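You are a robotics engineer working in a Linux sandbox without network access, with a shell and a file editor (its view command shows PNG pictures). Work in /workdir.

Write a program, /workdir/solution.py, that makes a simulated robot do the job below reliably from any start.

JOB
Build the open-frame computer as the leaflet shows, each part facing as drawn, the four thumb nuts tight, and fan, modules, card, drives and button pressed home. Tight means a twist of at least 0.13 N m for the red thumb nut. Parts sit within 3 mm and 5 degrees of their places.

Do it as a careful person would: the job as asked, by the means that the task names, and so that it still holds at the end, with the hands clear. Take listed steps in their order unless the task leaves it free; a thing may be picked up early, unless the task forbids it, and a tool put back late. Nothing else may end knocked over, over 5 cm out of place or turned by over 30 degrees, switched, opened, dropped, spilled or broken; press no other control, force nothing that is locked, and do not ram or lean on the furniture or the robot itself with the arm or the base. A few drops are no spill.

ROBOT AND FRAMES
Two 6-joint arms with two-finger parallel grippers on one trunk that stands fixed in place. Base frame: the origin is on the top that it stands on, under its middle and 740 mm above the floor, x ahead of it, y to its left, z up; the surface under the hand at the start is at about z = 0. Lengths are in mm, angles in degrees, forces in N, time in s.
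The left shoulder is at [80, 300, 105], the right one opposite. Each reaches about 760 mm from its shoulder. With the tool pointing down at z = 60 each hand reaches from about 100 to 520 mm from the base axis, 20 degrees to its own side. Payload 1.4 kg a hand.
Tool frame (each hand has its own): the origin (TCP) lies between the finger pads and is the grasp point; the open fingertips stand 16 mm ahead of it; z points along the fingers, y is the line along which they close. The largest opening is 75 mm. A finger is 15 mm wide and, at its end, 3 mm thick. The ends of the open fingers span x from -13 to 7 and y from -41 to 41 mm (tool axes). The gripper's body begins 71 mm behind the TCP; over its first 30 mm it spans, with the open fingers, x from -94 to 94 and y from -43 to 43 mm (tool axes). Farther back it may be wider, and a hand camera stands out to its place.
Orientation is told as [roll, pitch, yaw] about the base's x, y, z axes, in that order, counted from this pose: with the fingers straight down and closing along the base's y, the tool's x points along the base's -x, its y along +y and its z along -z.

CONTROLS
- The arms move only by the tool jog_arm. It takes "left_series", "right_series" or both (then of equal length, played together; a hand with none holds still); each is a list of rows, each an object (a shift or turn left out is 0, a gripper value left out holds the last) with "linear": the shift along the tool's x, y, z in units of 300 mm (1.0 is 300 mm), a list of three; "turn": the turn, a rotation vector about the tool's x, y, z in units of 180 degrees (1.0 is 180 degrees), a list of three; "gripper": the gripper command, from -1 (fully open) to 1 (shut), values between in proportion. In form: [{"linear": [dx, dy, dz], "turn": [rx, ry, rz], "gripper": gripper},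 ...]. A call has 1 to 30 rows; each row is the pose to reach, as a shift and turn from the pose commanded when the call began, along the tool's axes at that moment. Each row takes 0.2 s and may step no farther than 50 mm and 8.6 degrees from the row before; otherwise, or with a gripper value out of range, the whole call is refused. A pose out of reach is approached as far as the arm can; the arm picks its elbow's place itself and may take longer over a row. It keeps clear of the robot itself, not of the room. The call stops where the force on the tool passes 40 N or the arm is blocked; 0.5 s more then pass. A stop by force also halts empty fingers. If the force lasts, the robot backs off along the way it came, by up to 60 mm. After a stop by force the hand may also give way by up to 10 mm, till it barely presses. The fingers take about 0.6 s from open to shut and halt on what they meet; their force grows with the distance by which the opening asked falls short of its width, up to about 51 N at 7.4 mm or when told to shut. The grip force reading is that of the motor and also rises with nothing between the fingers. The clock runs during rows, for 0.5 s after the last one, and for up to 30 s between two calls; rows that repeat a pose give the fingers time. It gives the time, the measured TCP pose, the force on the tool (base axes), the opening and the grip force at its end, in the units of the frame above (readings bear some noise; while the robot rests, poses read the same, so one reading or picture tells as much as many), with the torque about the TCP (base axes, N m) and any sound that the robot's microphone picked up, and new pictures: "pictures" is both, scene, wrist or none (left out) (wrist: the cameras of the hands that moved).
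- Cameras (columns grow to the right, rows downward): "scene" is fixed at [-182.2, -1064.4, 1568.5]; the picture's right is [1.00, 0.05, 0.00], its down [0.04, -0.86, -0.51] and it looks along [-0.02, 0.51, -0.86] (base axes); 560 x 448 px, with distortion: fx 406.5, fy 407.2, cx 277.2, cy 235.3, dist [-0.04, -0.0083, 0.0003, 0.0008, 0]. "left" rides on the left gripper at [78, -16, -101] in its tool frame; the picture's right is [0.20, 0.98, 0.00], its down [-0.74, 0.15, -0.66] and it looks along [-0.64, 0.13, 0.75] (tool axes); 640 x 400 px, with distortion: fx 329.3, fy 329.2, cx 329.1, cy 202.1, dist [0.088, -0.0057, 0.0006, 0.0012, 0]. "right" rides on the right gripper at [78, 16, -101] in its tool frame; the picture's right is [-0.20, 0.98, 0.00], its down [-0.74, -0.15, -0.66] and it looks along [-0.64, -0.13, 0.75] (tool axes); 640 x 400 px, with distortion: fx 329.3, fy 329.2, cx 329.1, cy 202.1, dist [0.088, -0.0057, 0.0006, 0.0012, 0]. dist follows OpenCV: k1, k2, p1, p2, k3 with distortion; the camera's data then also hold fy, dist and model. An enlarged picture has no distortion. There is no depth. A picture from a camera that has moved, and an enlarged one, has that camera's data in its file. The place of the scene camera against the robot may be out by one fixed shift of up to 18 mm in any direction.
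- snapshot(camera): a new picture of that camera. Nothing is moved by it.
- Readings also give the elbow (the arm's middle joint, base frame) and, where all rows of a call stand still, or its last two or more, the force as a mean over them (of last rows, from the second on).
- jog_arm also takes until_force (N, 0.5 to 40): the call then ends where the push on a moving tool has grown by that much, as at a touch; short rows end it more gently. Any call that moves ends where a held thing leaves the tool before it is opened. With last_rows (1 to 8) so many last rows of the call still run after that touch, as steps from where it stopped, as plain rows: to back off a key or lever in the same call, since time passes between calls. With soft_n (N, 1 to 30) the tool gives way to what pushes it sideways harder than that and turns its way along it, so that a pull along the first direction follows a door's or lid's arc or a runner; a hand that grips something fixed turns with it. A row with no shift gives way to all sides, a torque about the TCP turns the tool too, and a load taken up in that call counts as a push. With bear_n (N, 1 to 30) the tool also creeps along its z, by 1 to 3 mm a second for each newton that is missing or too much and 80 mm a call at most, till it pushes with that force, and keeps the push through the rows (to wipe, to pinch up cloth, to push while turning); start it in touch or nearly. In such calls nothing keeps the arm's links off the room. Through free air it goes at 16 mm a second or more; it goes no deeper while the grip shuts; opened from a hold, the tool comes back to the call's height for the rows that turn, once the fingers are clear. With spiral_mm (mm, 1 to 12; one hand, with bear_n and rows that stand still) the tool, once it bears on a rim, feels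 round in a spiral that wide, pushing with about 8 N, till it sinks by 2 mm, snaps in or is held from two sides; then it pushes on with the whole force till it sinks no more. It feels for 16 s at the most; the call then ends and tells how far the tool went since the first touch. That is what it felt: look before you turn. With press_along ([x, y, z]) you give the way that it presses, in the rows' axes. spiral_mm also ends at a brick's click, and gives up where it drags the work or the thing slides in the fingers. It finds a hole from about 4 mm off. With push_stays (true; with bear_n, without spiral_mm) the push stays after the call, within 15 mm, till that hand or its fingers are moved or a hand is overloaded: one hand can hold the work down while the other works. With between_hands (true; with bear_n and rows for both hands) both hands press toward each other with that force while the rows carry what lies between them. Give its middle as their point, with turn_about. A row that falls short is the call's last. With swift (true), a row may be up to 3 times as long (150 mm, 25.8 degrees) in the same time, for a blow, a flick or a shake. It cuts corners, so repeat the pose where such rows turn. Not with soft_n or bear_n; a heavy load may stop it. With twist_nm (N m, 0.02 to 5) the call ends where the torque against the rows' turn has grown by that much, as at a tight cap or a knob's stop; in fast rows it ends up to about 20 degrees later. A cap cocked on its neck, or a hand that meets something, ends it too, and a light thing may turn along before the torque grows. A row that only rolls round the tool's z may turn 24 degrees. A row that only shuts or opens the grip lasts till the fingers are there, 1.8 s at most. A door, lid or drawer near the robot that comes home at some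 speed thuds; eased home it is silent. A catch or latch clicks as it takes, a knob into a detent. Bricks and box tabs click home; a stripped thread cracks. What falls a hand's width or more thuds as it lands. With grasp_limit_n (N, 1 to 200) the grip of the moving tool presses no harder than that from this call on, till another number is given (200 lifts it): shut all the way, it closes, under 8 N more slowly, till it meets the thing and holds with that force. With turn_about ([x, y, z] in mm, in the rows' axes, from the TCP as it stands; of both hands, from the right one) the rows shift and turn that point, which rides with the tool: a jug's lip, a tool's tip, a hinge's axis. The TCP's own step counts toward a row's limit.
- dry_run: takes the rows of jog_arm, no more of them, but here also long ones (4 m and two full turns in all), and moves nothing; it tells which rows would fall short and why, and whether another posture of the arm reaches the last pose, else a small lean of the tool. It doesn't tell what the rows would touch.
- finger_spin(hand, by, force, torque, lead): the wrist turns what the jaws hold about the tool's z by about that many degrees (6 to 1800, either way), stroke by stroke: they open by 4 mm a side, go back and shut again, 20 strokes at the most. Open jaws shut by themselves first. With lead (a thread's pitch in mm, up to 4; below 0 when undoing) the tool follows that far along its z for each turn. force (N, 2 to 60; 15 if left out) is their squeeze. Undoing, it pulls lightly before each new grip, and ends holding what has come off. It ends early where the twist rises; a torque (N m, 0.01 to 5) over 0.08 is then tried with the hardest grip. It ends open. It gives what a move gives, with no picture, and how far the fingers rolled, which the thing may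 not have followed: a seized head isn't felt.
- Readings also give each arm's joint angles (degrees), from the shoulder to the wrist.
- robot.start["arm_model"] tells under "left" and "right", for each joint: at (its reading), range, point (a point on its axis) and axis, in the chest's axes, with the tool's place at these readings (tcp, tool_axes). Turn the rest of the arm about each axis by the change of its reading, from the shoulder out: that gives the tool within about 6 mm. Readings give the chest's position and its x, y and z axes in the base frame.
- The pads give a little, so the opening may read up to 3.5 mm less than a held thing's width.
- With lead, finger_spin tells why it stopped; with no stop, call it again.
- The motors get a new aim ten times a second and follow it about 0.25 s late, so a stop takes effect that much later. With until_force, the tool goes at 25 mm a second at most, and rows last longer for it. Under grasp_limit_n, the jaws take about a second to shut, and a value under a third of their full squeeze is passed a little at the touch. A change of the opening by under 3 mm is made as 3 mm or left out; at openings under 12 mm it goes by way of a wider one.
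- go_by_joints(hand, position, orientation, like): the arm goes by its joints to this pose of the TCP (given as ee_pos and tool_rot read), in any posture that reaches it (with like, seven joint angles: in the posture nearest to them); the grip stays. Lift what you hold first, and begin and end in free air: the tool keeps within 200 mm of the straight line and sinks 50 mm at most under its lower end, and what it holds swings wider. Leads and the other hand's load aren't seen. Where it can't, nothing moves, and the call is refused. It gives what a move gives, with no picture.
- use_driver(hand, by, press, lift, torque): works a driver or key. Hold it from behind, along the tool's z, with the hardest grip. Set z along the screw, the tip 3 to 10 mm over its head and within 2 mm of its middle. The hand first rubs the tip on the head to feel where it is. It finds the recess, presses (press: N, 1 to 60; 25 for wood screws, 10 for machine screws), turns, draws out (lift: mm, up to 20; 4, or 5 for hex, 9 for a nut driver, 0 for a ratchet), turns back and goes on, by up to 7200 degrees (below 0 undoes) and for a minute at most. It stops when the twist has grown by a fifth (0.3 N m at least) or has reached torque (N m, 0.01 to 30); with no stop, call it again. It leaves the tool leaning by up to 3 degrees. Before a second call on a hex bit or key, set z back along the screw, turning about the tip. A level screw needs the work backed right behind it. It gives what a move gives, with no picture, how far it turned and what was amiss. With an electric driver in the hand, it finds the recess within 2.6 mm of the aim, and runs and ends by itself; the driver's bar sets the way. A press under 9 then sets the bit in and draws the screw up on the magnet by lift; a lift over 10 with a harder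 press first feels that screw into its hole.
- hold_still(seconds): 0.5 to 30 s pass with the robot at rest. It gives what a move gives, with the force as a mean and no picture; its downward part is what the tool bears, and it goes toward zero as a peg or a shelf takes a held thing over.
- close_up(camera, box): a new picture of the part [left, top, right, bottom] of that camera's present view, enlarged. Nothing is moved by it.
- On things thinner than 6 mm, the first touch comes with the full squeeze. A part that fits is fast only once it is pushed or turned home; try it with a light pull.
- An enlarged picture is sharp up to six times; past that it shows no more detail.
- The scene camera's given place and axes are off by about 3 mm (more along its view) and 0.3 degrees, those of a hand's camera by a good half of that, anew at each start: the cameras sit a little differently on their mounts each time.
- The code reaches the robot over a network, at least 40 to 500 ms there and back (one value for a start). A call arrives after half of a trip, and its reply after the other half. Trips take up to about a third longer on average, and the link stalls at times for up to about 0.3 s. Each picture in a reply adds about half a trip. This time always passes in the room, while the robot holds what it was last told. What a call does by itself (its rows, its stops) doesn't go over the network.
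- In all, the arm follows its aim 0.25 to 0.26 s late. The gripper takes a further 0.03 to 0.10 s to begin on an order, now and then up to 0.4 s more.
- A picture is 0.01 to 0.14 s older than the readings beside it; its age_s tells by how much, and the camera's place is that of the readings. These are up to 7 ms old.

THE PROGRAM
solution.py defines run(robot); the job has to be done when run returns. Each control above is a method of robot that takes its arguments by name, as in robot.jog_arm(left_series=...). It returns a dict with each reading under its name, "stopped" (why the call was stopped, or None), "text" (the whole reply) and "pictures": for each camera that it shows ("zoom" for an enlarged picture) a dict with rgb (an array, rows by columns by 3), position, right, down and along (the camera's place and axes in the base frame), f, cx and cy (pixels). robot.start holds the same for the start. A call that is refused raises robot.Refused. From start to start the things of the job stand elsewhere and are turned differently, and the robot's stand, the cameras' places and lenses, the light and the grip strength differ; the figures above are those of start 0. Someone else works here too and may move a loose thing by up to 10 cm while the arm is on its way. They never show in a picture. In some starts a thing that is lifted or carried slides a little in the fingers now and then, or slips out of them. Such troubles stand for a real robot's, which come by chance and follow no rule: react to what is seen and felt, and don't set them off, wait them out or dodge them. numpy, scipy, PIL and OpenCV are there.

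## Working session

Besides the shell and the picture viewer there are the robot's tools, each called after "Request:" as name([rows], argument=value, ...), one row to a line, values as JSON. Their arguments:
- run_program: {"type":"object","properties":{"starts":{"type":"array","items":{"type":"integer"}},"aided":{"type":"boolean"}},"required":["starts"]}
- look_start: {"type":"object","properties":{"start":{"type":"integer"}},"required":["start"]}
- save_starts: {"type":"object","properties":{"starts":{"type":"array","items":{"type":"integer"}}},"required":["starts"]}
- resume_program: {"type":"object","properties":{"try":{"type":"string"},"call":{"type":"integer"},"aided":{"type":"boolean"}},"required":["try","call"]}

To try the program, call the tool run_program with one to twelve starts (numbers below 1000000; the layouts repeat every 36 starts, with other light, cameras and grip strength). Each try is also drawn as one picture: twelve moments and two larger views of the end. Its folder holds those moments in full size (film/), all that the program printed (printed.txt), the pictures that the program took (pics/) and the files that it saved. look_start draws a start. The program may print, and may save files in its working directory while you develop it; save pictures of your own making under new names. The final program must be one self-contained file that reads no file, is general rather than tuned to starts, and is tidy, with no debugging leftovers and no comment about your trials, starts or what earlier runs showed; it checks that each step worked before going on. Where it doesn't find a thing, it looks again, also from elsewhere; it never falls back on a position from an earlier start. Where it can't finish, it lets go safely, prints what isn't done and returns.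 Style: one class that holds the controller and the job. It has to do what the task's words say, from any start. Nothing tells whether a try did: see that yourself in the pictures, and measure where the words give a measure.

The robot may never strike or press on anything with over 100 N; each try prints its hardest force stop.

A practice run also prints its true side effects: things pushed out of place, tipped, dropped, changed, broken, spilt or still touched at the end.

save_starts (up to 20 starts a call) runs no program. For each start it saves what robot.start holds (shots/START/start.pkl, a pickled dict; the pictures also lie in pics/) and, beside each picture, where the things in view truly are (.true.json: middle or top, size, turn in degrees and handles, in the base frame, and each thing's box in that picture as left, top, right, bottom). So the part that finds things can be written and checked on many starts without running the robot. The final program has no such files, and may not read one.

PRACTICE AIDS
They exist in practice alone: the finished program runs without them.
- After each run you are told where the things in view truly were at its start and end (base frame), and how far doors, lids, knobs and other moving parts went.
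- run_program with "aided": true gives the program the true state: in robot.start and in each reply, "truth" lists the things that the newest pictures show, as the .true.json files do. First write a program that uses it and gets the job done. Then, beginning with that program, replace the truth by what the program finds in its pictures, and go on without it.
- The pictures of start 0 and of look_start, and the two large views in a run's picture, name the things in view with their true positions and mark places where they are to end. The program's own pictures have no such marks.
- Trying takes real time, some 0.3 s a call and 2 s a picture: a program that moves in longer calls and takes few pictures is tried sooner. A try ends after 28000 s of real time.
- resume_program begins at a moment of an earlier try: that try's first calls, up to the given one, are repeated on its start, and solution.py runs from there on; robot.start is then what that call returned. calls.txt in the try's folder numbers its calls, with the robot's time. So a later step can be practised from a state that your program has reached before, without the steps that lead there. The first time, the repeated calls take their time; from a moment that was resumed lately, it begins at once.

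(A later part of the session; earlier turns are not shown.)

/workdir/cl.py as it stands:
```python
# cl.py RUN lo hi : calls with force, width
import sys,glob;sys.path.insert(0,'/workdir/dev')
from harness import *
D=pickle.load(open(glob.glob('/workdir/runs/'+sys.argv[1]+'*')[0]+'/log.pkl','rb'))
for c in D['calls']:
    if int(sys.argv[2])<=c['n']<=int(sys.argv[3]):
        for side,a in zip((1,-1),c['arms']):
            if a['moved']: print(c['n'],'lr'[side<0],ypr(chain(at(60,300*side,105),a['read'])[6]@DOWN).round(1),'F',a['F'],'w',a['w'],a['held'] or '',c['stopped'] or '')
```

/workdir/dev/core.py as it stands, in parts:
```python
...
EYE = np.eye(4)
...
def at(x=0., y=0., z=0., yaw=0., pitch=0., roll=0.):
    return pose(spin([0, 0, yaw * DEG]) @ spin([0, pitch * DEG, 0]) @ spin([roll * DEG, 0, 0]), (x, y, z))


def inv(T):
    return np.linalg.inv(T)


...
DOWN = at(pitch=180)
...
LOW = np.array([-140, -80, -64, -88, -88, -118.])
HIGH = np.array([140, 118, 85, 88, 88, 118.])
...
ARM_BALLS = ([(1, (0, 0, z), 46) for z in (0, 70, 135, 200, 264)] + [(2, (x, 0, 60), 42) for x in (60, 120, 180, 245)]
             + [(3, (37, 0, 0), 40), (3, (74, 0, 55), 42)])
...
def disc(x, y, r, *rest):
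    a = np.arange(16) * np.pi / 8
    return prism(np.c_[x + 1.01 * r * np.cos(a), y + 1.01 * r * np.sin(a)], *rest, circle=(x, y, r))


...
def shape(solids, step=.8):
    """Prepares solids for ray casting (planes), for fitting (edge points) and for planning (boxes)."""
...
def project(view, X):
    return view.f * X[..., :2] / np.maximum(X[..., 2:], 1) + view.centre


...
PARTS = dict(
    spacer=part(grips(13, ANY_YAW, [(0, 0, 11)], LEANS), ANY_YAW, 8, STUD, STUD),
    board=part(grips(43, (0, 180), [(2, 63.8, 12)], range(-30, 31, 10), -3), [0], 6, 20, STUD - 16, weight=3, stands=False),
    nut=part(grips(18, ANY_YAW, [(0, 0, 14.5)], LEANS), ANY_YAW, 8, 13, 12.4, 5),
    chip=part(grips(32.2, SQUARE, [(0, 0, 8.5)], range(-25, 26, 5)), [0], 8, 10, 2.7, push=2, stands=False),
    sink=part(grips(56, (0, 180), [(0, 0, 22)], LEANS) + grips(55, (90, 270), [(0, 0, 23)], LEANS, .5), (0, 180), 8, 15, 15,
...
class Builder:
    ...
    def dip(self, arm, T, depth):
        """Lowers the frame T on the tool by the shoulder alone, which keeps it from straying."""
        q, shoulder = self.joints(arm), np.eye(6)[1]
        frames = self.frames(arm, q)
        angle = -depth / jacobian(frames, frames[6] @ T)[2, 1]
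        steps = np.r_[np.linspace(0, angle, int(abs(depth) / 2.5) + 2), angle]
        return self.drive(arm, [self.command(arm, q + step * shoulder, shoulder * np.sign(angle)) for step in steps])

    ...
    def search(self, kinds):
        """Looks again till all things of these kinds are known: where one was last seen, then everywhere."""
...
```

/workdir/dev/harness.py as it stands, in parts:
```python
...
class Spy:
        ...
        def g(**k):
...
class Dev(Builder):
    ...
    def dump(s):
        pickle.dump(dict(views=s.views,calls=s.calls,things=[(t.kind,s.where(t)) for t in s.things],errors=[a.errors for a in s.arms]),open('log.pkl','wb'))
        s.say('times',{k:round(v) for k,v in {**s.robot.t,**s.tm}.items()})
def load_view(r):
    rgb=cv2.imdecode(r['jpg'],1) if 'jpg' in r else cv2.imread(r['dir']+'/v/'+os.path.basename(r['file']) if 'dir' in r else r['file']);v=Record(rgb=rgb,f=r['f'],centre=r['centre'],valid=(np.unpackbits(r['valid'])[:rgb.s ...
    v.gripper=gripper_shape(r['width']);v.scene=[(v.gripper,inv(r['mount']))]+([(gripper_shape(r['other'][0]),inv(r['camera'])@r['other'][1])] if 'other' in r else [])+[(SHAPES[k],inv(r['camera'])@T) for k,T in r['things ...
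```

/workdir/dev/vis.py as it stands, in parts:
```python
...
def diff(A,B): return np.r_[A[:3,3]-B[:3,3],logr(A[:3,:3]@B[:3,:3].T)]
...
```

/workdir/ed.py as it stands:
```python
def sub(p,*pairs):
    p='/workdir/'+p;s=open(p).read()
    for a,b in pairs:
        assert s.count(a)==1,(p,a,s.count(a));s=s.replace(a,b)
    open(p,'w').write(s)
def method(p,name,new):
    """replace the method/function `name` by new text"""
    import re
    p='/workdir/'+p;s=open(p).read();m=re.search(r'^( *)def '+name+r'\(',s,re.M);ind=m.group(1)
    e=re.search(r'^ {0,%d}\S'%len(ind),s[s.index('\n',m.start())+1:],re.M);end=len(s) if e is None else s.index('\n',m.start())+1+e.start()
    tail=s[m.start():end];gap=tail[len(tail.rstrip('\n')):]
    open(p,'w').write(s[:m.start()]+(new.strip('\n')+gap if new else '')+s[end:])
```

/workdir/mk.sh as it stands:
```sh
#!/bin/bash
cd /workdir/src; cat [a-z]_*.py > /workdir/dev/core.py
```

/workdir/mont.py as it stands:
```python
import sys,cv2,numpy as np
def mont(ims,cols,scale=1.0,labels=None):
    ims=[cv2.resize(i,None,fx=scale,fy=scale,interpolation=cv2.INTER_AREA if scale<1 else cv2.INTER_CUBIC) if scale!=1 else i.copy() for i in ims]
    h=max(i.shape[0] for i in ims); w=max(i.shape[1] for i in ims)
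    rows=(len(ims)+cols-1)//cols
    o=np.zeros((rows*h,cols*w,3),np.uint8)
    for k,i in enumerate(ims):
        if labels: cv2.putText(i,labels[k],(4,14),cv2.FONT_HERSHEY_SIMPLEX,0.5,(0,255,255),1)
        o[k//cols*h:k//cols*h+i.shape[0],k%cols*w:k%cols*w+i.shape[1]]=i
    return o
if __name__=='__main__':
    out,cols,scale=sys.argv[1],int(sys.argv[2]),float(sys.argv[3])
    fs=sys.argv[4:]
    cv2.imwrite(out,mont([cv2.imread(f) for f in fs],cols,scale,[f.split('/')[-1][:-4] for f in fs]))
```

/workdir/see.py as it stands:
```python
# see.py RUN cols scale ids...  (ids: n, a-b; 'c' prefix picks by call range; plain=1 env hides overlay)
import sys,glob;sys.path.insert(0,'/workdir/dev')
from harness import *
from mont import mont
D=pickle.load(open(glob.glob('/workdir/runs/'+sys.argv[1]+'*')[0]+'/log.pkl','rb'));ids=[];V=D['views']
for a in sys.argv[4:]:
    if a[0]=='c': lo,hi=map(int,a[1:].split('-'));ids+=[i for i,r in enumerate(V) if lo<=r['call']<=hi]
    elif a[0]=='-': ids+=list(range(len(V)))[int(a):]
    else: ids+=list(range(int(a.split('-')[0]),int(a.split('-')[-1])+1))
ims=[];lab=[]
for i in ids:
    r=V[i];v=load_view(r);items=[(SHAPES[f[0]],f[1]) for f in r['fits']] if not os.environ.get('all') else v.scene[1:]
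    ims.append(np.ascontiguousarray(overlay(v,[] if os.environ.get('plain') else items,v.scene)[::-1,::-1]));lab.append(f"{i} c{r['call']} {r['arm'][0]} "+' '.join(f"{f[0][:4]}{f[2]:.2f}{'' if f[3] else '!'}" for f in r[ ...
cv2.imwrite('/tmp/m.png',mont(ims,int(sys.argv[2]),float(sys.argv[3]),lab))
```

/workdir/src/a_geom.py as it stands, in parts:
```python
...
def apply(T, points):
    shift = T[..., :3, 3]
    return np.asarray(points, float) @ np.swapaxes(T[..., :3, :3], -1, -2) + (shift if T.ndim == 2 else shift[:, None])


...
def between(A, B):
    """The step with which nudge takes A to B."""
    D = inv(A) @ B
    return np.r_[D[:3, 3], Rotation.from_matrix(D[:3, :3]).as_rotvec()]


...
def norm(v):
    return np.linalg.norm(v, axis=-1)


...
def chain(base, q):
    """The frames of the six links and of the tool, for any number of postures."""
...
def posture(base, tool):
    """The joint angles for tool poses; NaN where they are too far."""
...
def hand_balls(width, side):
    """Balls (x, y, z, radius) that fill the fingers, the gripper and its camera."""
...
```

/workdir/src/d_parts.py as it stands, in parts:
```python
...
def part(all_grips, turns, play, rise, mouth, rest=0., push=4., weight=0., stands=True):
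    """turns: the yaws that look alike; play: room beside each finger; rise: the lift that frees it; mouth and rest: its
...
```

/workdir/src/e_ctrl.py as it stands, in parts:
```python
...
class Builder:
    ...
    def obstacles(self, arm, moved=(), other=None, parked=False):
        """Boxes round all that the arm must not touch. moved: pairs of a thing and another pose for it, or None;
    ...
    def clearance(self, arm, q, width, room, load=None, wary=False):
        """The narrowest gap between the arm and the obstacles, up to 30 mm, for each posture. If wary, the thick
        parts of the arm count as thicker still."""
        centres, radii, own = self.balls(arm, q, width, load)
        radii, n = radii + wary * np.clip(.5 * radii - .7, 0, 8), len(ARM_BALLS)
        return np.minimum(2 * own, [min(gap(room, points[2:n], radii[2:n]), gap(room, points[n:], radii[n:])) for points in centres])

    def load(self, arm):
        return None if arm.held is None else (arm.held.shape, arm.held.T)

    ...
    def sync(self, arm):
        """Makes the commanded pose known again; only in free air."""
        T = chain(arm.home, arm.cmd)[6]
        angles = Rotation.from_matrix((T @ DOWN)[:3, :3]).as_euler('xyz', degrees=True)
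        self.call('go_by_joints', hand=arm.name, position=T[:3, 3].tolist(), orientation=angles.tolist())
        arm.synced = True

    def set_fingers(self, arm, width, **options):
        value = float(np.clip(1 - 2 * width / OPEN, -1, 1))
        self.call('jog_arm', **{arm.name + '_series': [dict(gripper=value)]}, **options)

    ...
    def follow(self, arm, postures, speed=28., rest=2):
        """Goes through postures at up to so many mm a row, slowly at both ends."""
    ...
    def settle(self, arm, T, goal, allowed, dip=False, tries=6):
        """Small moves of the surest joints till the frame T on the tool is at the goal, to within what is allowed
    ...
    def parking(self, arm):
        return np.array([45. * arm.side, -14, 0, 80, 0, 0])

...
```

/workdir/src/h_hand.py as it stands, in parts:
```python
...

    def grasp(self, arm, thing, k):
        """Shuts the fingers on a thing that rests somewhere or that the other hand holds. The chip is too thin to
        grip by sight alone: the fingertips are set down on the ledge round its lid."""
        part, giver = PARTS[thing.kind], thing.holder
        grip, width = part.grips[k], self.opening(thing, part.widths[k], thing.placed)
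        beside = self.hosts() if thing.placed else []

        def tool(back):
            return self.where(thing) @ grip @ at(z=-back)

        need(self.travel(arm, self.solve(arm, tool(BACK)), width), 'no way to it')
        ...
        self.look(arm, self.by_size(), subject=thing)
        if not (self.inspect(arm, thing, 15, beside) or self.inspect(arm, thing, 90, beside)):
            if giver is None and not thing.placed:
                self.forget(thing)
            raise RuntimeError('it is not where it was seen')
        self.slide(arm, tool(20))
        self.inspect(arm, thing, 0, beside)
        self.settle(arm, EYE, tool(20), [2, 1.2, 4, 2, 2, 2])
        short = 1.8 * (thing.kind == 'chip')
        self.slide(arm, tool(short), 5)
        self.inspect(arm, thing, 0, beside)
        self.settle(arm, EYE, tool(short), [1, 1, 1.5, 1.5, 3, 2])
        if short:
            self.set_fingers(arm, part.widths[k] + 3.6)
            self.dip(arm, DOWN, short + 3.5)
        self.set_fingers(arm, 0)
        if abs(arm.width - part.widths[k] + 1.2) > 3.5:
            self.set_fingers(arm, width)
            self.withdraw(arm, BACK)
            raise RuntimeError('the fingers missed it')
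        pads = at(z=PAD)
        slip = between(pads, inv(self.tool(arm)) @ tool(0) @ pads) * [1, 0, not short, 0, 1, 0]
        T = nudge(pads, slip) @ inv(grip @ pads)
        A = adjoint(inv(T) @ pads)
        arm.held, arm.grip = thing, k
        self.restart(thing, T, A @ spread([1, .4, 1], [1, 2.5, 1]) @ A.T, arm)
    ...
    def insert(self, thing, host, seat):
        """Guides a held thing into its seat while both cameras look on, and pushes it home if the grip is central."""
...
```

View /tmp/m.png

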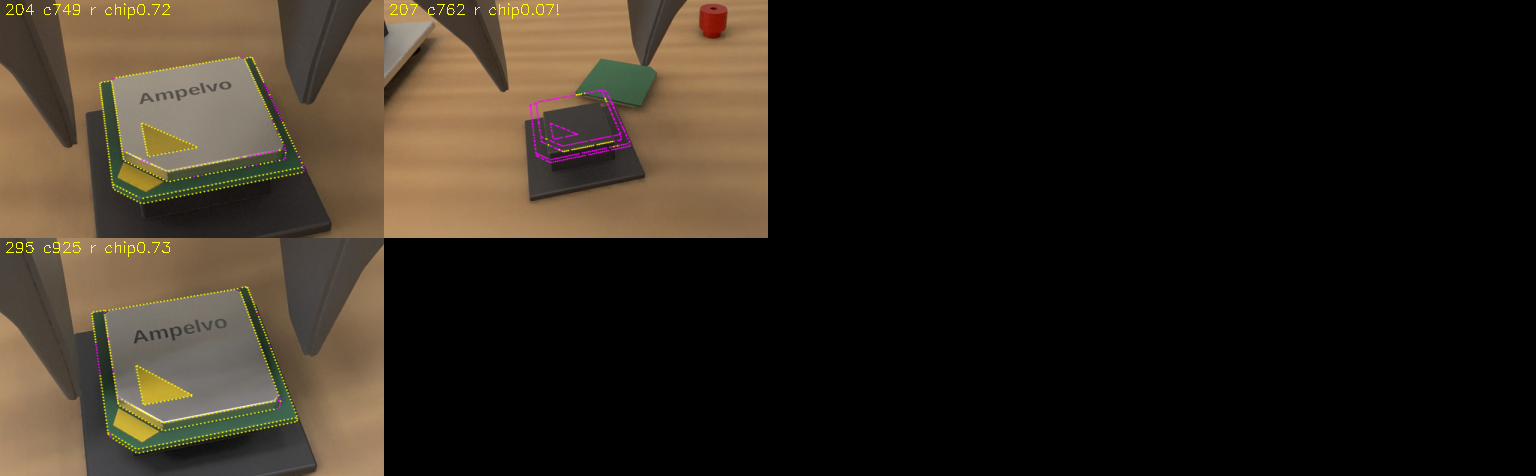

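```bash
cd /workdir; python - <<'E'
from ed import *
sub('src/h_hand.py',("""        short = 1.8 * (thing.kind == 'chip')
""","""        short = 2 * (thing.kind == 'chip')
"""),("""        self.settle(arm, EYE, tool(short), [1, 1, 1.5, 1.5, 3, 2])
        if short:
            self.set_fingers(arm, part.widths[k] + 3.6)
            self.dip(arm, DOWN, short + 3.5)
        self.set_fingers(arm, 0)
        if abs(arm.width - part.widths[k] + 1.2) > 3.5:
""","""        self.settle(arm, EYE, tool(short), [1, .6 if short else 1, 1.5, 1.5, 3, 2])
        if not short or self.straddle(arm, part.widths[k]):
            self.set_fingers(arm, 0)
        if abs(arm.width - part.widths[k] + 1.2) > (1 if short else 3.5):
"""),("""    def grasp(self, arm, thing, k):
        \"\"\"Shuts the fingers on a thing that rests somewhere or that the other hand holds. The chip is too thin to
        grip by sight alone: the fingertips are set down on the ledge round its lid.\"\"\"""","""    def straddle(self, arm, width):
        \"\"\"Sets the fingertips down on the ledge round the chip's lid, which is too low to grip by sight alone.
        Returns whether the lid is between them.\"\"\"
        self.set_fingers(arm, width + .9)
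        if arm.width < width + 3:
            self.dip(arm, DOWN, 5.5)
            self.set_fingers(arm, width - 3.5)
        return abs(arm.width - width) < 1.8

    def grasp(self, arm, thing, k):
        \"\"\"Shuts the fingers on a thing that rests somewhere or that the other hand holds.\"\"\""""))
E
./mk.sh; grep -vE "KEY" runs/038_start51/log.txt | awk '/CHECKPOINT spacer/{n++} n>=3' | head -14 | cut -c1-150; grep -A9 "WAY sink" runs/038_start55/log.txt | cut -c1-150;  grep -B7 -m1 -A2 "no way to it" runs/038_start58/log.txt | cut -c1-170; grep -B3 -A1 "missed" runs/038_start49/log.txt | cut -c1-150
```

```text
[437 1005s 1256r] CHECKPOINT spacer
[437 1005s 1271r] WAY spacer [ 65.  14. -59.] 12.1 [('left', 100, [0, 0, 12, 105, 30, 0])] 
spacer: the fingers missed it
[461 1065s 1305r] WAY spacer [ 65.  14. -59.] 12.3 [('right', 197, [0, 0, 13, -135, -40, 0])] 
  # 474 right hand out of reach, approached as far as the arm can: row 4 (row 4: the arm would meet the robot's body; short by 7.0 mm and 0.0 degrees)
  # 476 right hand out of reach, approached as far as the arm can: row 1 (row 1: the arm would meet the robot's body; short by 14.0 mm and 2.0 degrees
  STOP 481 jog_arm stopped in row 11 (right hand): the held thing left the tool; the commanded pose is now the measured one
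spacer: it slipped out of the fingers
  # 531 left hand out of reach, approached as far as the arm can: row 26 (row 26: the arm would meet the robot's body; short by 6.0 mm and 2.0 degrees
  # 610 right hand out of reach, approached as far as the arm can: row 3 (row 3: the arm would meet the robot's body; short by 1.0 mm and 4.0 degrees)
spacer: it cannot be found
  # 781 right hand out of reach, approached as far as the arm can: row 18 (row 18: the arm would meet the robot's body; short by 4.0 mm and 1.0 degree
spacer: it cannot be found
  # 964 right hand out of reach, approached as far as the arm can: row 13 (row 13: the arm would meet the robot's body; short by 7.0 mm and 4.0 degree
[741 1271s 1441r] WAY sink [ 422. -427.   15.] 1.2 [('right', 5, [0, 0, 22, 0, -10, 0])] 
[776 1330s 1489r]   settled sink [ 0.24 -0.34 20.85 -0.57  0.33  0.21] F [1.9, 1.3, -0.7] w 55.6 v227
[779 1334s 1497r]   dipped sink [-0.7   0.67  7.46  0.84  1.81  0.28] F [-1.3, -1.7, -2.0] w 55.6 v229
[781 1340s 1500r]   pressed sink [-0.55  0.05  0.92 -0.3  -0.19 -0.02] F [3.2, 3.3, 4.0] w 55.6 v229
[784 1341s 1507r]   down sink [-0.88  0.7   1.04 -0.45 -0.25  0.08] F [2.8, 4.1, 2.2] w 55.6 v231
[788 1347s 1514r]   released sink [ 1.28  5.52  2.24 -0.38 -0.73  2.3 ] F [-0.5, 0.2, -0.4] w 63.5 v233
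sink: it does not sit right
[801 1375s 1533r] WAY sink [318. -25.  91.] 1.6 [('left', 17, [0, 0, 22, 180, -20, 0])] 
Traceback (most recent call last):
  File "/workdir/dev/harness.py", line 109, in job
    if s.install(*st) is not None: break
       ~~~~~~~~~^^^^^
  File "/workdir/dev/harness.py", line 102, in install
    r=super().install(kind,host,seat);t=s.current;H=s.all_of(host)[0].T@seat
  File "/workdir/dev/core.py", line 1934, in install
    self.insert(self.bring(held or loose, host[0].T @ seat), host[0], seat)
                ~~~~~~~~~~^^^^^^^^^^^^^^^^^^^^^^^^^^^^^^^^^
[992 2023s 1953r] NO ROUTE left [141.07 -35.51  17.2  191.56  -5.79 141.36] [-92.4  -46.81  42.44  49.84  40.52 -36.53]
[1008 2052s 1980r]   settled nut [ 0.28 -0.15 17.96 -0.27  0.12  2.24] F [-0.7, -0.5, -1.5] w 15.8 v262
[1010 2055s 1985r]   dipped nut [-1.68 -0.13  5.16  0.49  0.86  2.23] F [-3.8, -4.8, 0.3] w 15.8 v263
[1011 2058s 1989r]   pressed nut [-0.08  0.9   4.51  0.38  1.02  2.45] F [-3.5, -4.6, 3.6] w 15.8 v263
[1013 2060s 1994r]   down nut [-1.22  0.5   5.38  0.46  0.59  2.29] F [0.1, -0.9, 4.4] w 15.8 v264
[1016 2065s 1998r]   released nut [-1.16  0.16  5.58  0.07  0.13  2.3 ] F [-1.3, -0.7, -1.1] w 24.9 v265
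[1021 2079s 2008r] NO ROUTE left [137.99 -35.52  17.23 191.52  -8.49 141.07] [-30.01  10.93   7.03  73.67   9.65 -95.78]
nut: no way to it
[1023 2084s 2015r] NO ROUTE left [137.99 -35.52  17.23 191.52  -8.49 141.07] [-30.01  10.93   7.03  73.67   9.65 -95.78]
nut: no way to it
  # 988 right hand out of reach, approached as far as the arm can: row 1 (row 1: the arm would meet the robot's body; short by 8.0 mm and 1.0 degrees)
  KEY 990 right hand out of reach, approached as far as the arm can row 1 (row 1: the arm would meet the robot's body; short by 37.0 mm and 1.0 degree
  # 990 right hand out of reach, approached as far as the arm can: row 1 (row 1: the arm would meet the robot's body; short by 37.0 mm and 1.0 degrees
nut: the fingers missed it
[995 1632s 1793r] WAY nut [  71. -178.   59.] 3.9 [('left', 158, [0, 0, 16, 180, -40, 0])] 
```

```bash
cd /workdir; cat > solution.py <<'E'
import sys; sys.path.insert(0,'/workdir/dev')
from harness import *
def run(robot):
    b=Dev(robot);out=[];rng=np.random.default_rng(1)
    for arm in b.arms:
        b.sync(arm);b.set_fingers(arm,30);b.follow(arm,[b.parking(arm)]);b.sync(arm)
    for arm in b.arms:
        n=0
        while n<330:
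            T=at(*rng.uniform([-40,-330,15],[230,330,rng.choice([40,250])]),rng.uniform(-180,180))@at(pitch=rng.uniform(0,60))@at(yaw=rng.uniform(-180,180))@DOWN
            q=posture(arm.home,T)
            if not (np.all(q>LOW+4) and np.all(q<HIGH-4)): continue
            mid=np.array([q[0]*.6,-10,5,70,0,q[5]]);Q=np.r_[np.linspace(arm.cmd,mid,11)[1:],np.linspace(mid,q,21)[1:]]
            o=chain(arm.home,arm.cmd)[6];rows=[dict(linear=(s[:3]/300).tolist(),turn=(s[3:]/np.pi).tolist()) for s in [between(o,X) for X in chain(arm.home,Q)[:,6]]]
            n+=1
            try: r=robot.dry_run(**{arm.name+'_series':rows})
            except robot.Refused as e: print('ref',e);continue
            out.append((arm.side,Q,r['text']))
    pickle.dump(out,open('dry.pkl','wb'))
E
```

```text
(no output)
```

Request:
run_program(starts=[49])

```text
start 49: the program ran to its end; ended at 61 s after 668 calls; force stops 0; side effects: none; picture: runs/039_start49/film.png
truly, at the start (base frame, mm): open frame middle [349.0, 84.0, 23.0], turned -86.0 degrees; green motherboard middle [307.0, 399.0, 36.0], turned -92.0 degrees; white spacer middle [488.0, -184.0, 8.0], turned 37.0 degrees; cpu chip middle [388.0, -155.0, 16.0], turned -67.0 degrees; heat sink middle [367.0, -302.0, 18.0], turned -74.0 degrees; heat sink fan middle [162.0, 424.0, 8.0], turned -135.0 degrees; ram module middle [432.0, 405.0, 21.0], turned -92.0 degrees; ram module middle [470.0, 404.0, 21.0], turned -92.0 degrees; graphics card middle [199.0, -369.0, 42.0], turned -118.0 degrees; solid-state drive middle [418.0, 566.0, 54.0], turned -101.0 degrees; solid-state drive middle [426.0, 606.0, 54.0], turned -101.0 degrees; start button middle [103.0, -81.0, 12.0], turned 172.0 degrees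; module stand middle [451.0, 405.0, 5.0], turned -92.0 degrees; chip stand middle [388.0, -155.0, 7.0], turned -67.0 degrees; card stand middle [201.0, -371.0, 8.0], turned -118.0 degrees; computer leaflet middle [604.0, 66.0, 133.0], turned -94.0 degrees
truly, at the end (base frame, mm): open frame middle [349.0, 84.0, 23.0], turned -86.0 degrees; green motherboard middle [307.0, 399.0, 36.0], turned -92.0 degrees; cpu chip middle [388.0, -155.0, 16.0], turned -67.0 degrees; heat sink middle [367.0, -302.0, 18.0], turned -74.0 degrees; heat sink fan middle [162.0, 424.0, 8.0], turned -135.0 degrees; ram module middle [432.0, 405.0, 21.0], turned -92.0 degrees; ram module middle [470.0, 404.0, 21.0], turned -92.0 degrees; graphics card middle [199.0, -369.0, 42.0], turned -118.0 degrees; solid-state drive middle [418.0, 566.0, 54.0], turned -101.0 degrees; solid-state drive middle [426.0, 606.0, 54.0], turned -101.0 degrees; start button middle [103.0, -81.0, 12.0], turned 172.0 degrees; card stand middle [201.0, -371.0, 8.0], turned -118.0 degrees; drive stand middle [422.0, 586.0, 11.0], turned -101.0 degrees; module stand middle [451.0, 405.0, 5.0], turned -92.0 degrees; chip stand middle [388.0, -155.0, 7.0], turned -67.0 degrees
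```

```bash
cd /workdir; python - <<'E'
import pickle,glob,re,collections
D=pickle.load(open(glob.glob('runs/039*/dry.pkl')[0],'rb'));print(len(D))
print(collections.Counter(re.sub(r'[\d.]+','N',d[2])[:110] for d in D).most_common(5));print([d[2] for d in D if 'body' in d[2]][0][:700])
E
```

```text
660
[('every row is in reach', 277), ("left hand would fall short: row N, N, N, N (row N: the arm would meet the robot's body; short by N mm and N de", 17), ("right hand would fall short: row N, N, N, N, N, N, N (row N: the arm would meet the robot's body; short by N m", 17), ("left hand would fall short: row N, N, N (row N: the arm would meet the robot's body; short by N mm and N degre", 15), ('right hand would fall short: row N, N, N, N, N, N, N, N, N, N, N, N, N, N, N, N, N, N, N, N, N (row N: joint N', 15)]
left hand would fall short: row 29, 30 (row 29: the arm would meet the robot's body; short by 17.0 mm and 3.0 degrees; no clear posture reaches the last pose from here)
```

```bash
cd /workdir; cat > /tmp/a.py <<'E'
import sys,glob,re,collections;sys.path.insert(0,'/workdir/dev')
from harness import *
D=pickle.load(open(glob.glob('runs/039*/dry.pkl')[0],'rb'));B=[];free=[];why=collections.Counter()
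for side,Q,t in D:
    m=re.search(r'\(row (\d+): (.*?); short by ([\d.]+)',t)
    if not m: free+=[(side,q) for q in Q[-8:]];continue
    k=int(m[1])-1;why[re.sub(r'\d+','N',m[2])]+=1
    if k>1: free+=[(side,q) for q in Q[max(k-4,0):k]]
    if 'body' in m[2] and k>1:
        L=norm(np.diff(chain(EYE,Q[k-1:k+1])[:,6,:3,3],axis=0))[0];B.append((side,Q[k]+(Q[k-1]-Q[k])*min(float(m[3])/L,1),Q[k]))
print(why);pickle.dump((B,free),open('/tmp/body.pkl','wb'))
def feats(side,q):
    fr=chain(at(60,300*side,105),q);h=hand_balls(30,side);P=apply(fr[6],h[:,:3]);r=h[:,3]
    X=apply(inv(fr[1]),P);own=(norm(X-np.clip(X,0,[0,0,264]))-r).min()
    L=np.array([apply(fr[l],p) for l,p,_ in ARM_BALLS[3:]]);A=np.r_[P,L];R=np.r_[r,[b[2] for b in ARM_BALLS[3:]]]
    base=(norm(P-np.clip(P,[60,300*side,0],[60,300*side,105]))-r).min()
    other=(norm(A-np.clip(A,[60,-300*side,0],[60,-300*side,105]))-R).min()
    trunk=(norm(A[:,:2])-R);bar=(norm(P-np.clip(P,[0,-300,105],[0,300,105]))-r).min();low=(norm(P-np.clip(P,[60,-300,10],[60,300,10]))-r).min()
    return own,base,other,trunk.min(),A[trunk.argmin(),2],bar,low
F=np.array([feats(s,q) for s,q,_ in B]);G=np.array([feats(s,q) for s,q in free])
print('free min pct',np.percentile(G,[0,.5,2],axis=0).round())
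R=F[F[:,0]>54];print(len(F),len(R));print(R[::max(len(R)//32,1)].round().astype(int))
E
python /tmp/a.py
```

```text
Counter({"the arm would meet the robot's body": 235, 'joint N at its end (N is at the shoulder)': 128, 'the arm would meet the other arm': 16, 'joint N, N at its end (N is at the shoulder)': 3, "the arm can't take that pose from this posture": 1})
free min pct [[ 28.  40.  43. -39.  10. -23.  -6.]
 [ 35.  57.  74. -24.  26. -10.   3.]
 [ 45.  68.  98. -12.  59.  -2.  21.]]
235 152
[[177 242 149  31 133   4  19]
 [102 109 620 295 304 134 110]
 [116 112 245  30 228   1  -7]
 [189 208 229 -23 209  30  87]
 [176 207 234  31 118  31  60]
 [186 245 168 -25 337  -5  46]
 [214 241 213  26 163  34  14]
 [161 228 281  -9 240  66 141]
 [256 339  69 -12 314   8  48]
 [189 212 263  16 162  24  42]
 [ 82 101 575 240 366  99 105]
 [135 163 231   7 134  15  20]
 [209 230 271  12 126  17  92]
 [246 298 187  22 111  11  38]
 [197 235 252   1 151  28  54]
 [108 165 273 -17 196  20  81]
 [174 212 314 -20 309  12 117]
 [ 84 104 385  88 172  55  36]
 [ 91 110 389 107 146  42  20]
 [157 179 279 -26 201   4  46]
 [ 94 113 583 250 367 117 118]
 [281 383  69  68 301  87  54]
 [177 196 314   9 303  13  96]
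 [212 253 290   0 262  85 142]
 [248 319 152   4 372  42 100]
 [123 168 219  10 134  17  34]
 [202 224 281  -5 169  42  63]
 [164 238 201 -18 345  10  61]
 [226 263 269 -11 197  67 114]
 [229 279 229 -29 327  26  62]
 [ 71  90 378  72 233  27  46]
 [199 217 251   9 160   1  38]
 [ 60  82 358 128 122  40  25]
 [281 338  90  24 313  22  51]
 [ 81  90 643 318 301  83  90]
 [ 75  93 598 273 369 109  94]
 [171 193 302 -18 206  59  71]
 [195 241 266 -18 212  13 100]]
```

```bash
cd /workdir; cat > /tmp/a.py <<'E'
import sys,glob;sys.path.insert(0,'/workdir/dev')
from harness import *
class Fake:
    start=pickle.load(open('/workdir/shots/0/start.pkl','rb'));Refused=RuntimeError
so=sys.stdout;os.chdir('/tmp');b=Dev(Fake());sys.stdout=so
B,free=pickle.load(open('/tmp/body.pkl','rb'));rooms=[b.obstacles(a,parked=True) for a in b.arms]
cl=lambda s,q:b.clearance(b.arms[s<0],q,30,rooms[s<0])[0]
def feats(side,q):
    fr=chain(at(60,300*side,105),q);h=hand_balls(30,side);P=apply(fr[6],h[:,:3]);r=h[:,3]
    X=apply(inv(fr[1]),P);own=(norm(X-np.clip(X,0,[0,0,264]))-r)
    X=apply(inv(fr[2]),P);fore=(norm(X-np.clip(X,[0,0,60],[180,0,60]))-r)
    bar=norm(P-np.clip(P,[0,-300,105],[0,300,105]))-r
    return [own.min(),fore.min(),bar.min(),*P[bar.argmin()]*[1,side,1],*h[bar.argmin(),[0,2]],*q*[side,1,1,1,side,side]]
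R=np.array([[cl(s,q)]+feats(s,q) for s,_,q in B]);R=R[R[:,0]>0];print(len(R));print(R[np.argsort(R[:,3])].round().astype(int)[::2])
G=np.array([[cl(s,q)]+feats(s,q) for s,q in free[::2]]);print((G[:,0]<=0).mean());G=G[G[:,0]>0];print(np.percentile(G[:,1:4],[0,.5,2,5,10],axis=0).round())
E
python /tmp/a.py
```

```text
36
[[   3   64   85  -18    4  131  111   78 -103  -69  -24   56   59    8  -78]
 [  16  288  103   -8   15 -138   96   78 -103  -83   24   15    0    5  -52]
 [   6  279  100    8   -5 -183  138   78 -103  -84   29    1   22    9  -76]
 [   5   51   75   13   33  147   87   78 -103  -63  -12   53   73   20  -85]
 [  24   61   80   22    6  234  152   78 -103  -70  -32   52   67    5  -32]
 [  12   55   81   30   38  161  142  -74  -88  -82  -35   54   65    3   42]
 [  13   57   80   38   31  216  160   78 -103  -68  -13   47   66   -1  -20]
 [  10   54   77   40   22  236  166   78 -103  -55  -33   51   71    3  -28]
 [  25   67   78   43   22  211  169   78 -103  -60  -21   49   70   -1  -31]
 [   1   65   75   46   69   87   97  -14  -88  -71   26   32   72  -32   19]
 [  27  209   84   54   51 -177   82    3    4  -76   44  -27   57  -41    3]
 [   1  257   99   64   74    0   56   78 -103  -86   13   27   21   43  -27]
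 [  18   74   79   65   85  166   79  -74  -88  -73   -1   51   67   21   55]
 [  18   86   74   76  -30  387  146   78 -103   99   -3   42   75  -15   58]
 [  10  281  101   86  103 -222   66   78 -103  -81   31   11   14   45  -99]
 [  16   60   78   91  105  153  104  -53  -49  -48  -11   47   69  -23   56]
 [  17   86  100   98  113  195   56   78 -103  -42  -20   64   13  -50   12]
 [  21   60   77  118   56  424  143  -14  -88   86  -17   46   70   -9  -18]]
0.20490928495197439
[[ 49.  67. -18.]
 [ 51.  68.  -4.]
 [ 58.  69.  19.]
 [ 65.  71.  41.]
 [ 75.  72.  61.]]
```

```bash
cd /workdir; plain=1 python see.py 038_start51 3 .55 c445-480; python -c "
import cv2,numpy as np
a=cv2.imread('/tmp/m.png');f=cv2.imread('runs/038_start51/film.png');print(f.shape,a.shape)
import glob;g=sorted(glob.glob('runs/038_start51/film/*'));print(g[-3:]);b=cv2.imread(g[3]);b=cv2.resize(b,None,fx=a.shape[0]/b.shape[0],fy=a.shape[0]/b.shape[0]);cv2.imwrite('/tmp/m.png',np.hstack([a,b]))"; python cl.py 038_start51 452 459;python cl.py 038_start51 472 481
```

```text
(1000, 1280, 3) (723, 1122, 3)
['runs/038_start51/film/09_2799s.png', 'runs/038_start51/film/10_3270s.png', 'runs/038_start51/film/11_3798s.png']
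452 l [82.2 15.8 24.8 45.  23.5 -2.1] F [-0.9, 5.2, 10.9] w 29.0  
453 l [82.5 16.1 24.6 45.3 23.3 -1.3] F [-2.5, 5.2, 10.3] w 29.0  
454 l [83.4 14.2 27.2 45.5 24.9 -3.2] F [-0.6, 2.9, 11.7] w 29.3  
455 l [83.2 14.6 27.9 45.9 25.2 -1.6] F [-2.7, 6.0, 13.8] w 28.8  
456 l [82.1 15.4 25.5 45.6 23.8 -1. ] F [-1.2, 4.2, 10.3] w 29.0  
457 l [83.  12.2 26.8 45.  24.3 -1.9] F [0.1, 3.6, 6.2] w 0.0  
458 l [75.5 19.6 28.2 46.1 24.5  1.2] F [-3.9, 5.7, 11.6] w 28.6  
459 l [89.6 31.4 63.2 46.4 24.2  1.4] F [0.7, 0.0, -0.7] w 29.0  
473 r [ 86.9  12.   39.  170.9 -40.5  -4.3] F [-1.3, -1.6, -0.5] w 29.0  
474 r [ 78.3  14.2  31.5 170.7 -40.5  -4.2] F [0.4, -0.2, 1.8] w 29.0  
476 r [ 78.2  14.2  31.3 170.6 -40.5  -4.2] F [1.3, -0.2, 1.9] w 29.0  
477 r [ 77.9  14.   31.3 170.6 -40.6  -4.1] F [1.0, -1.0, 1.6] w 10.8  
478 r [ 76.9   9.5  57.1 169.5 -40.8  -2.5] F [0.9, -0.3, -0.2] w 10.8 spacer 
```

View /tmp/m.png

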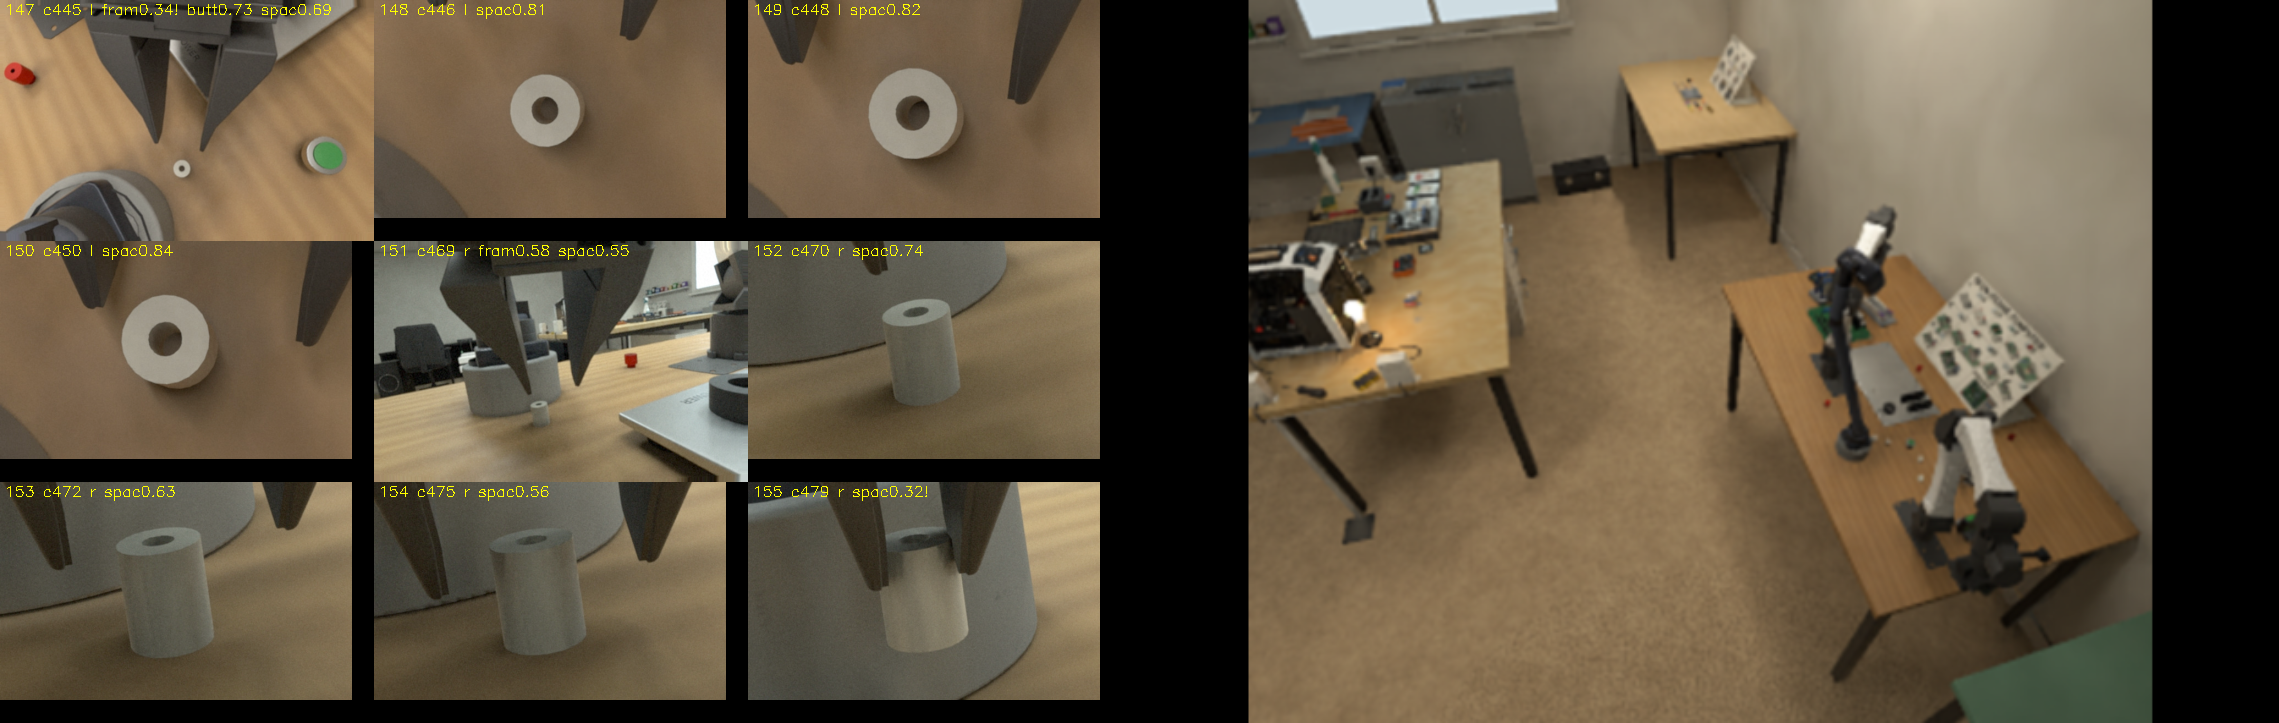

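```bash
cd /workdir
python - <<'E'
import sys,glob;sys.path.insert(0,'/workdir/dev')
from harness import *
for d in sorted(glob.glob('runs/03[68]_*')):
    f=sorted(glob.glob(d+'/ck_*'),key=lambda f:int(f.split('_')[-1][:-4]))[0];c=pickle.load(open(f,'rb'))
    print(int(d[-2:])%36,[(t.kind[:3],*t.T[:2,3].round().astype(int).tolist()) for t in c['things'] if t.kind in PARTS and (norm(t.T[:2,3])<150 or norm(np.abs(t.T[:2,3])-[60,300])<150)],end='; ')
E
cat > /tmp/a.py <<'E'
import sys,glob;sys.path.insert(0,'/workdir/dev')
from harness import *
D=pickle.load(open('runs/038_start51/log.pkl','rb'));ims=[]
solids=[disc(-20,0,45,0,50,'grey'),disc(-20,0,20,50,400,'black')]
for i in (147,151):
    r=D['views'][i];v=load_view(r);G=np.array([(x,y,0) for x in range(-60,61,20) for y in range(-60,61,20)]);o=np.ascontiguousarray(v.rgb[...,::-1])
    for p,u in zip(G,project(v,apply(inv(r['camera']),G))): cv2.circle(o,tuple(u.astype(int)),3 if p[0] or p[1] else 6,(0,0,255) if p[0]==0 else (0,255,255),-1)
    ims.append(o[::-1,::-1])
cv2.imwrite('/tmp/m.png',np.hstack(ims))
E
python /tmp/a.py
```

```text
0 [('fan', 90, 93), ('nut', 160, -346)]; 1 [('spa', 117, -93), ('nut', 180, 233)]; 2 [('nut', 128, -205)]; 3 [('spa', 96, -162), ('nut', 132, -55)]; 4 [('nut', 66, 52), ('but', 29, 113), ('nut', 161, -411)]; 5 [('nut', 96, -406), ('fan', 148, 184), ('spa', 136, -341)]; 6 [('sin', 162, -400), ('spa', 143, -218)]; 7 [('nut', 197, -276), ('spa', 74, -124), ('nut', 108, -33)]; 8 [('spa', 143, 206)]; 9 [('spa', 194, -368), ('nut', 149, -221), ('but', 149, -296)]; 10 [('fan', 155, 396), ('spa', 142, 11)]; 11 [('spa', 89, 109), ('nut', 69, 61), ('but', 183, -253)]; 12 [('spa', 147, -186)]; 13 [('spa', 117, 52), ('but', 107, -83), ('nut', 156, -221), ('nut', 71, -178)]; 14 [('but', 207, -311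)]; 15 [('spa', 99, -11), ('spa', 66, 13)]; 16 [('spa', 77, 24)]; 17 [('but', 148, 181), ('nut', 89, 160)]; 18 [('but', 108, -427)]; 19 [('nut', 153, -374)]; 20 [('car', 192, -370)]; 21 [('spa', 117, 36), ('sin', 195, -277)]; 22 [('spa', 158, -396)]; 23 [('spa', 180, -287), ('spa', 165, -368)]; 
```

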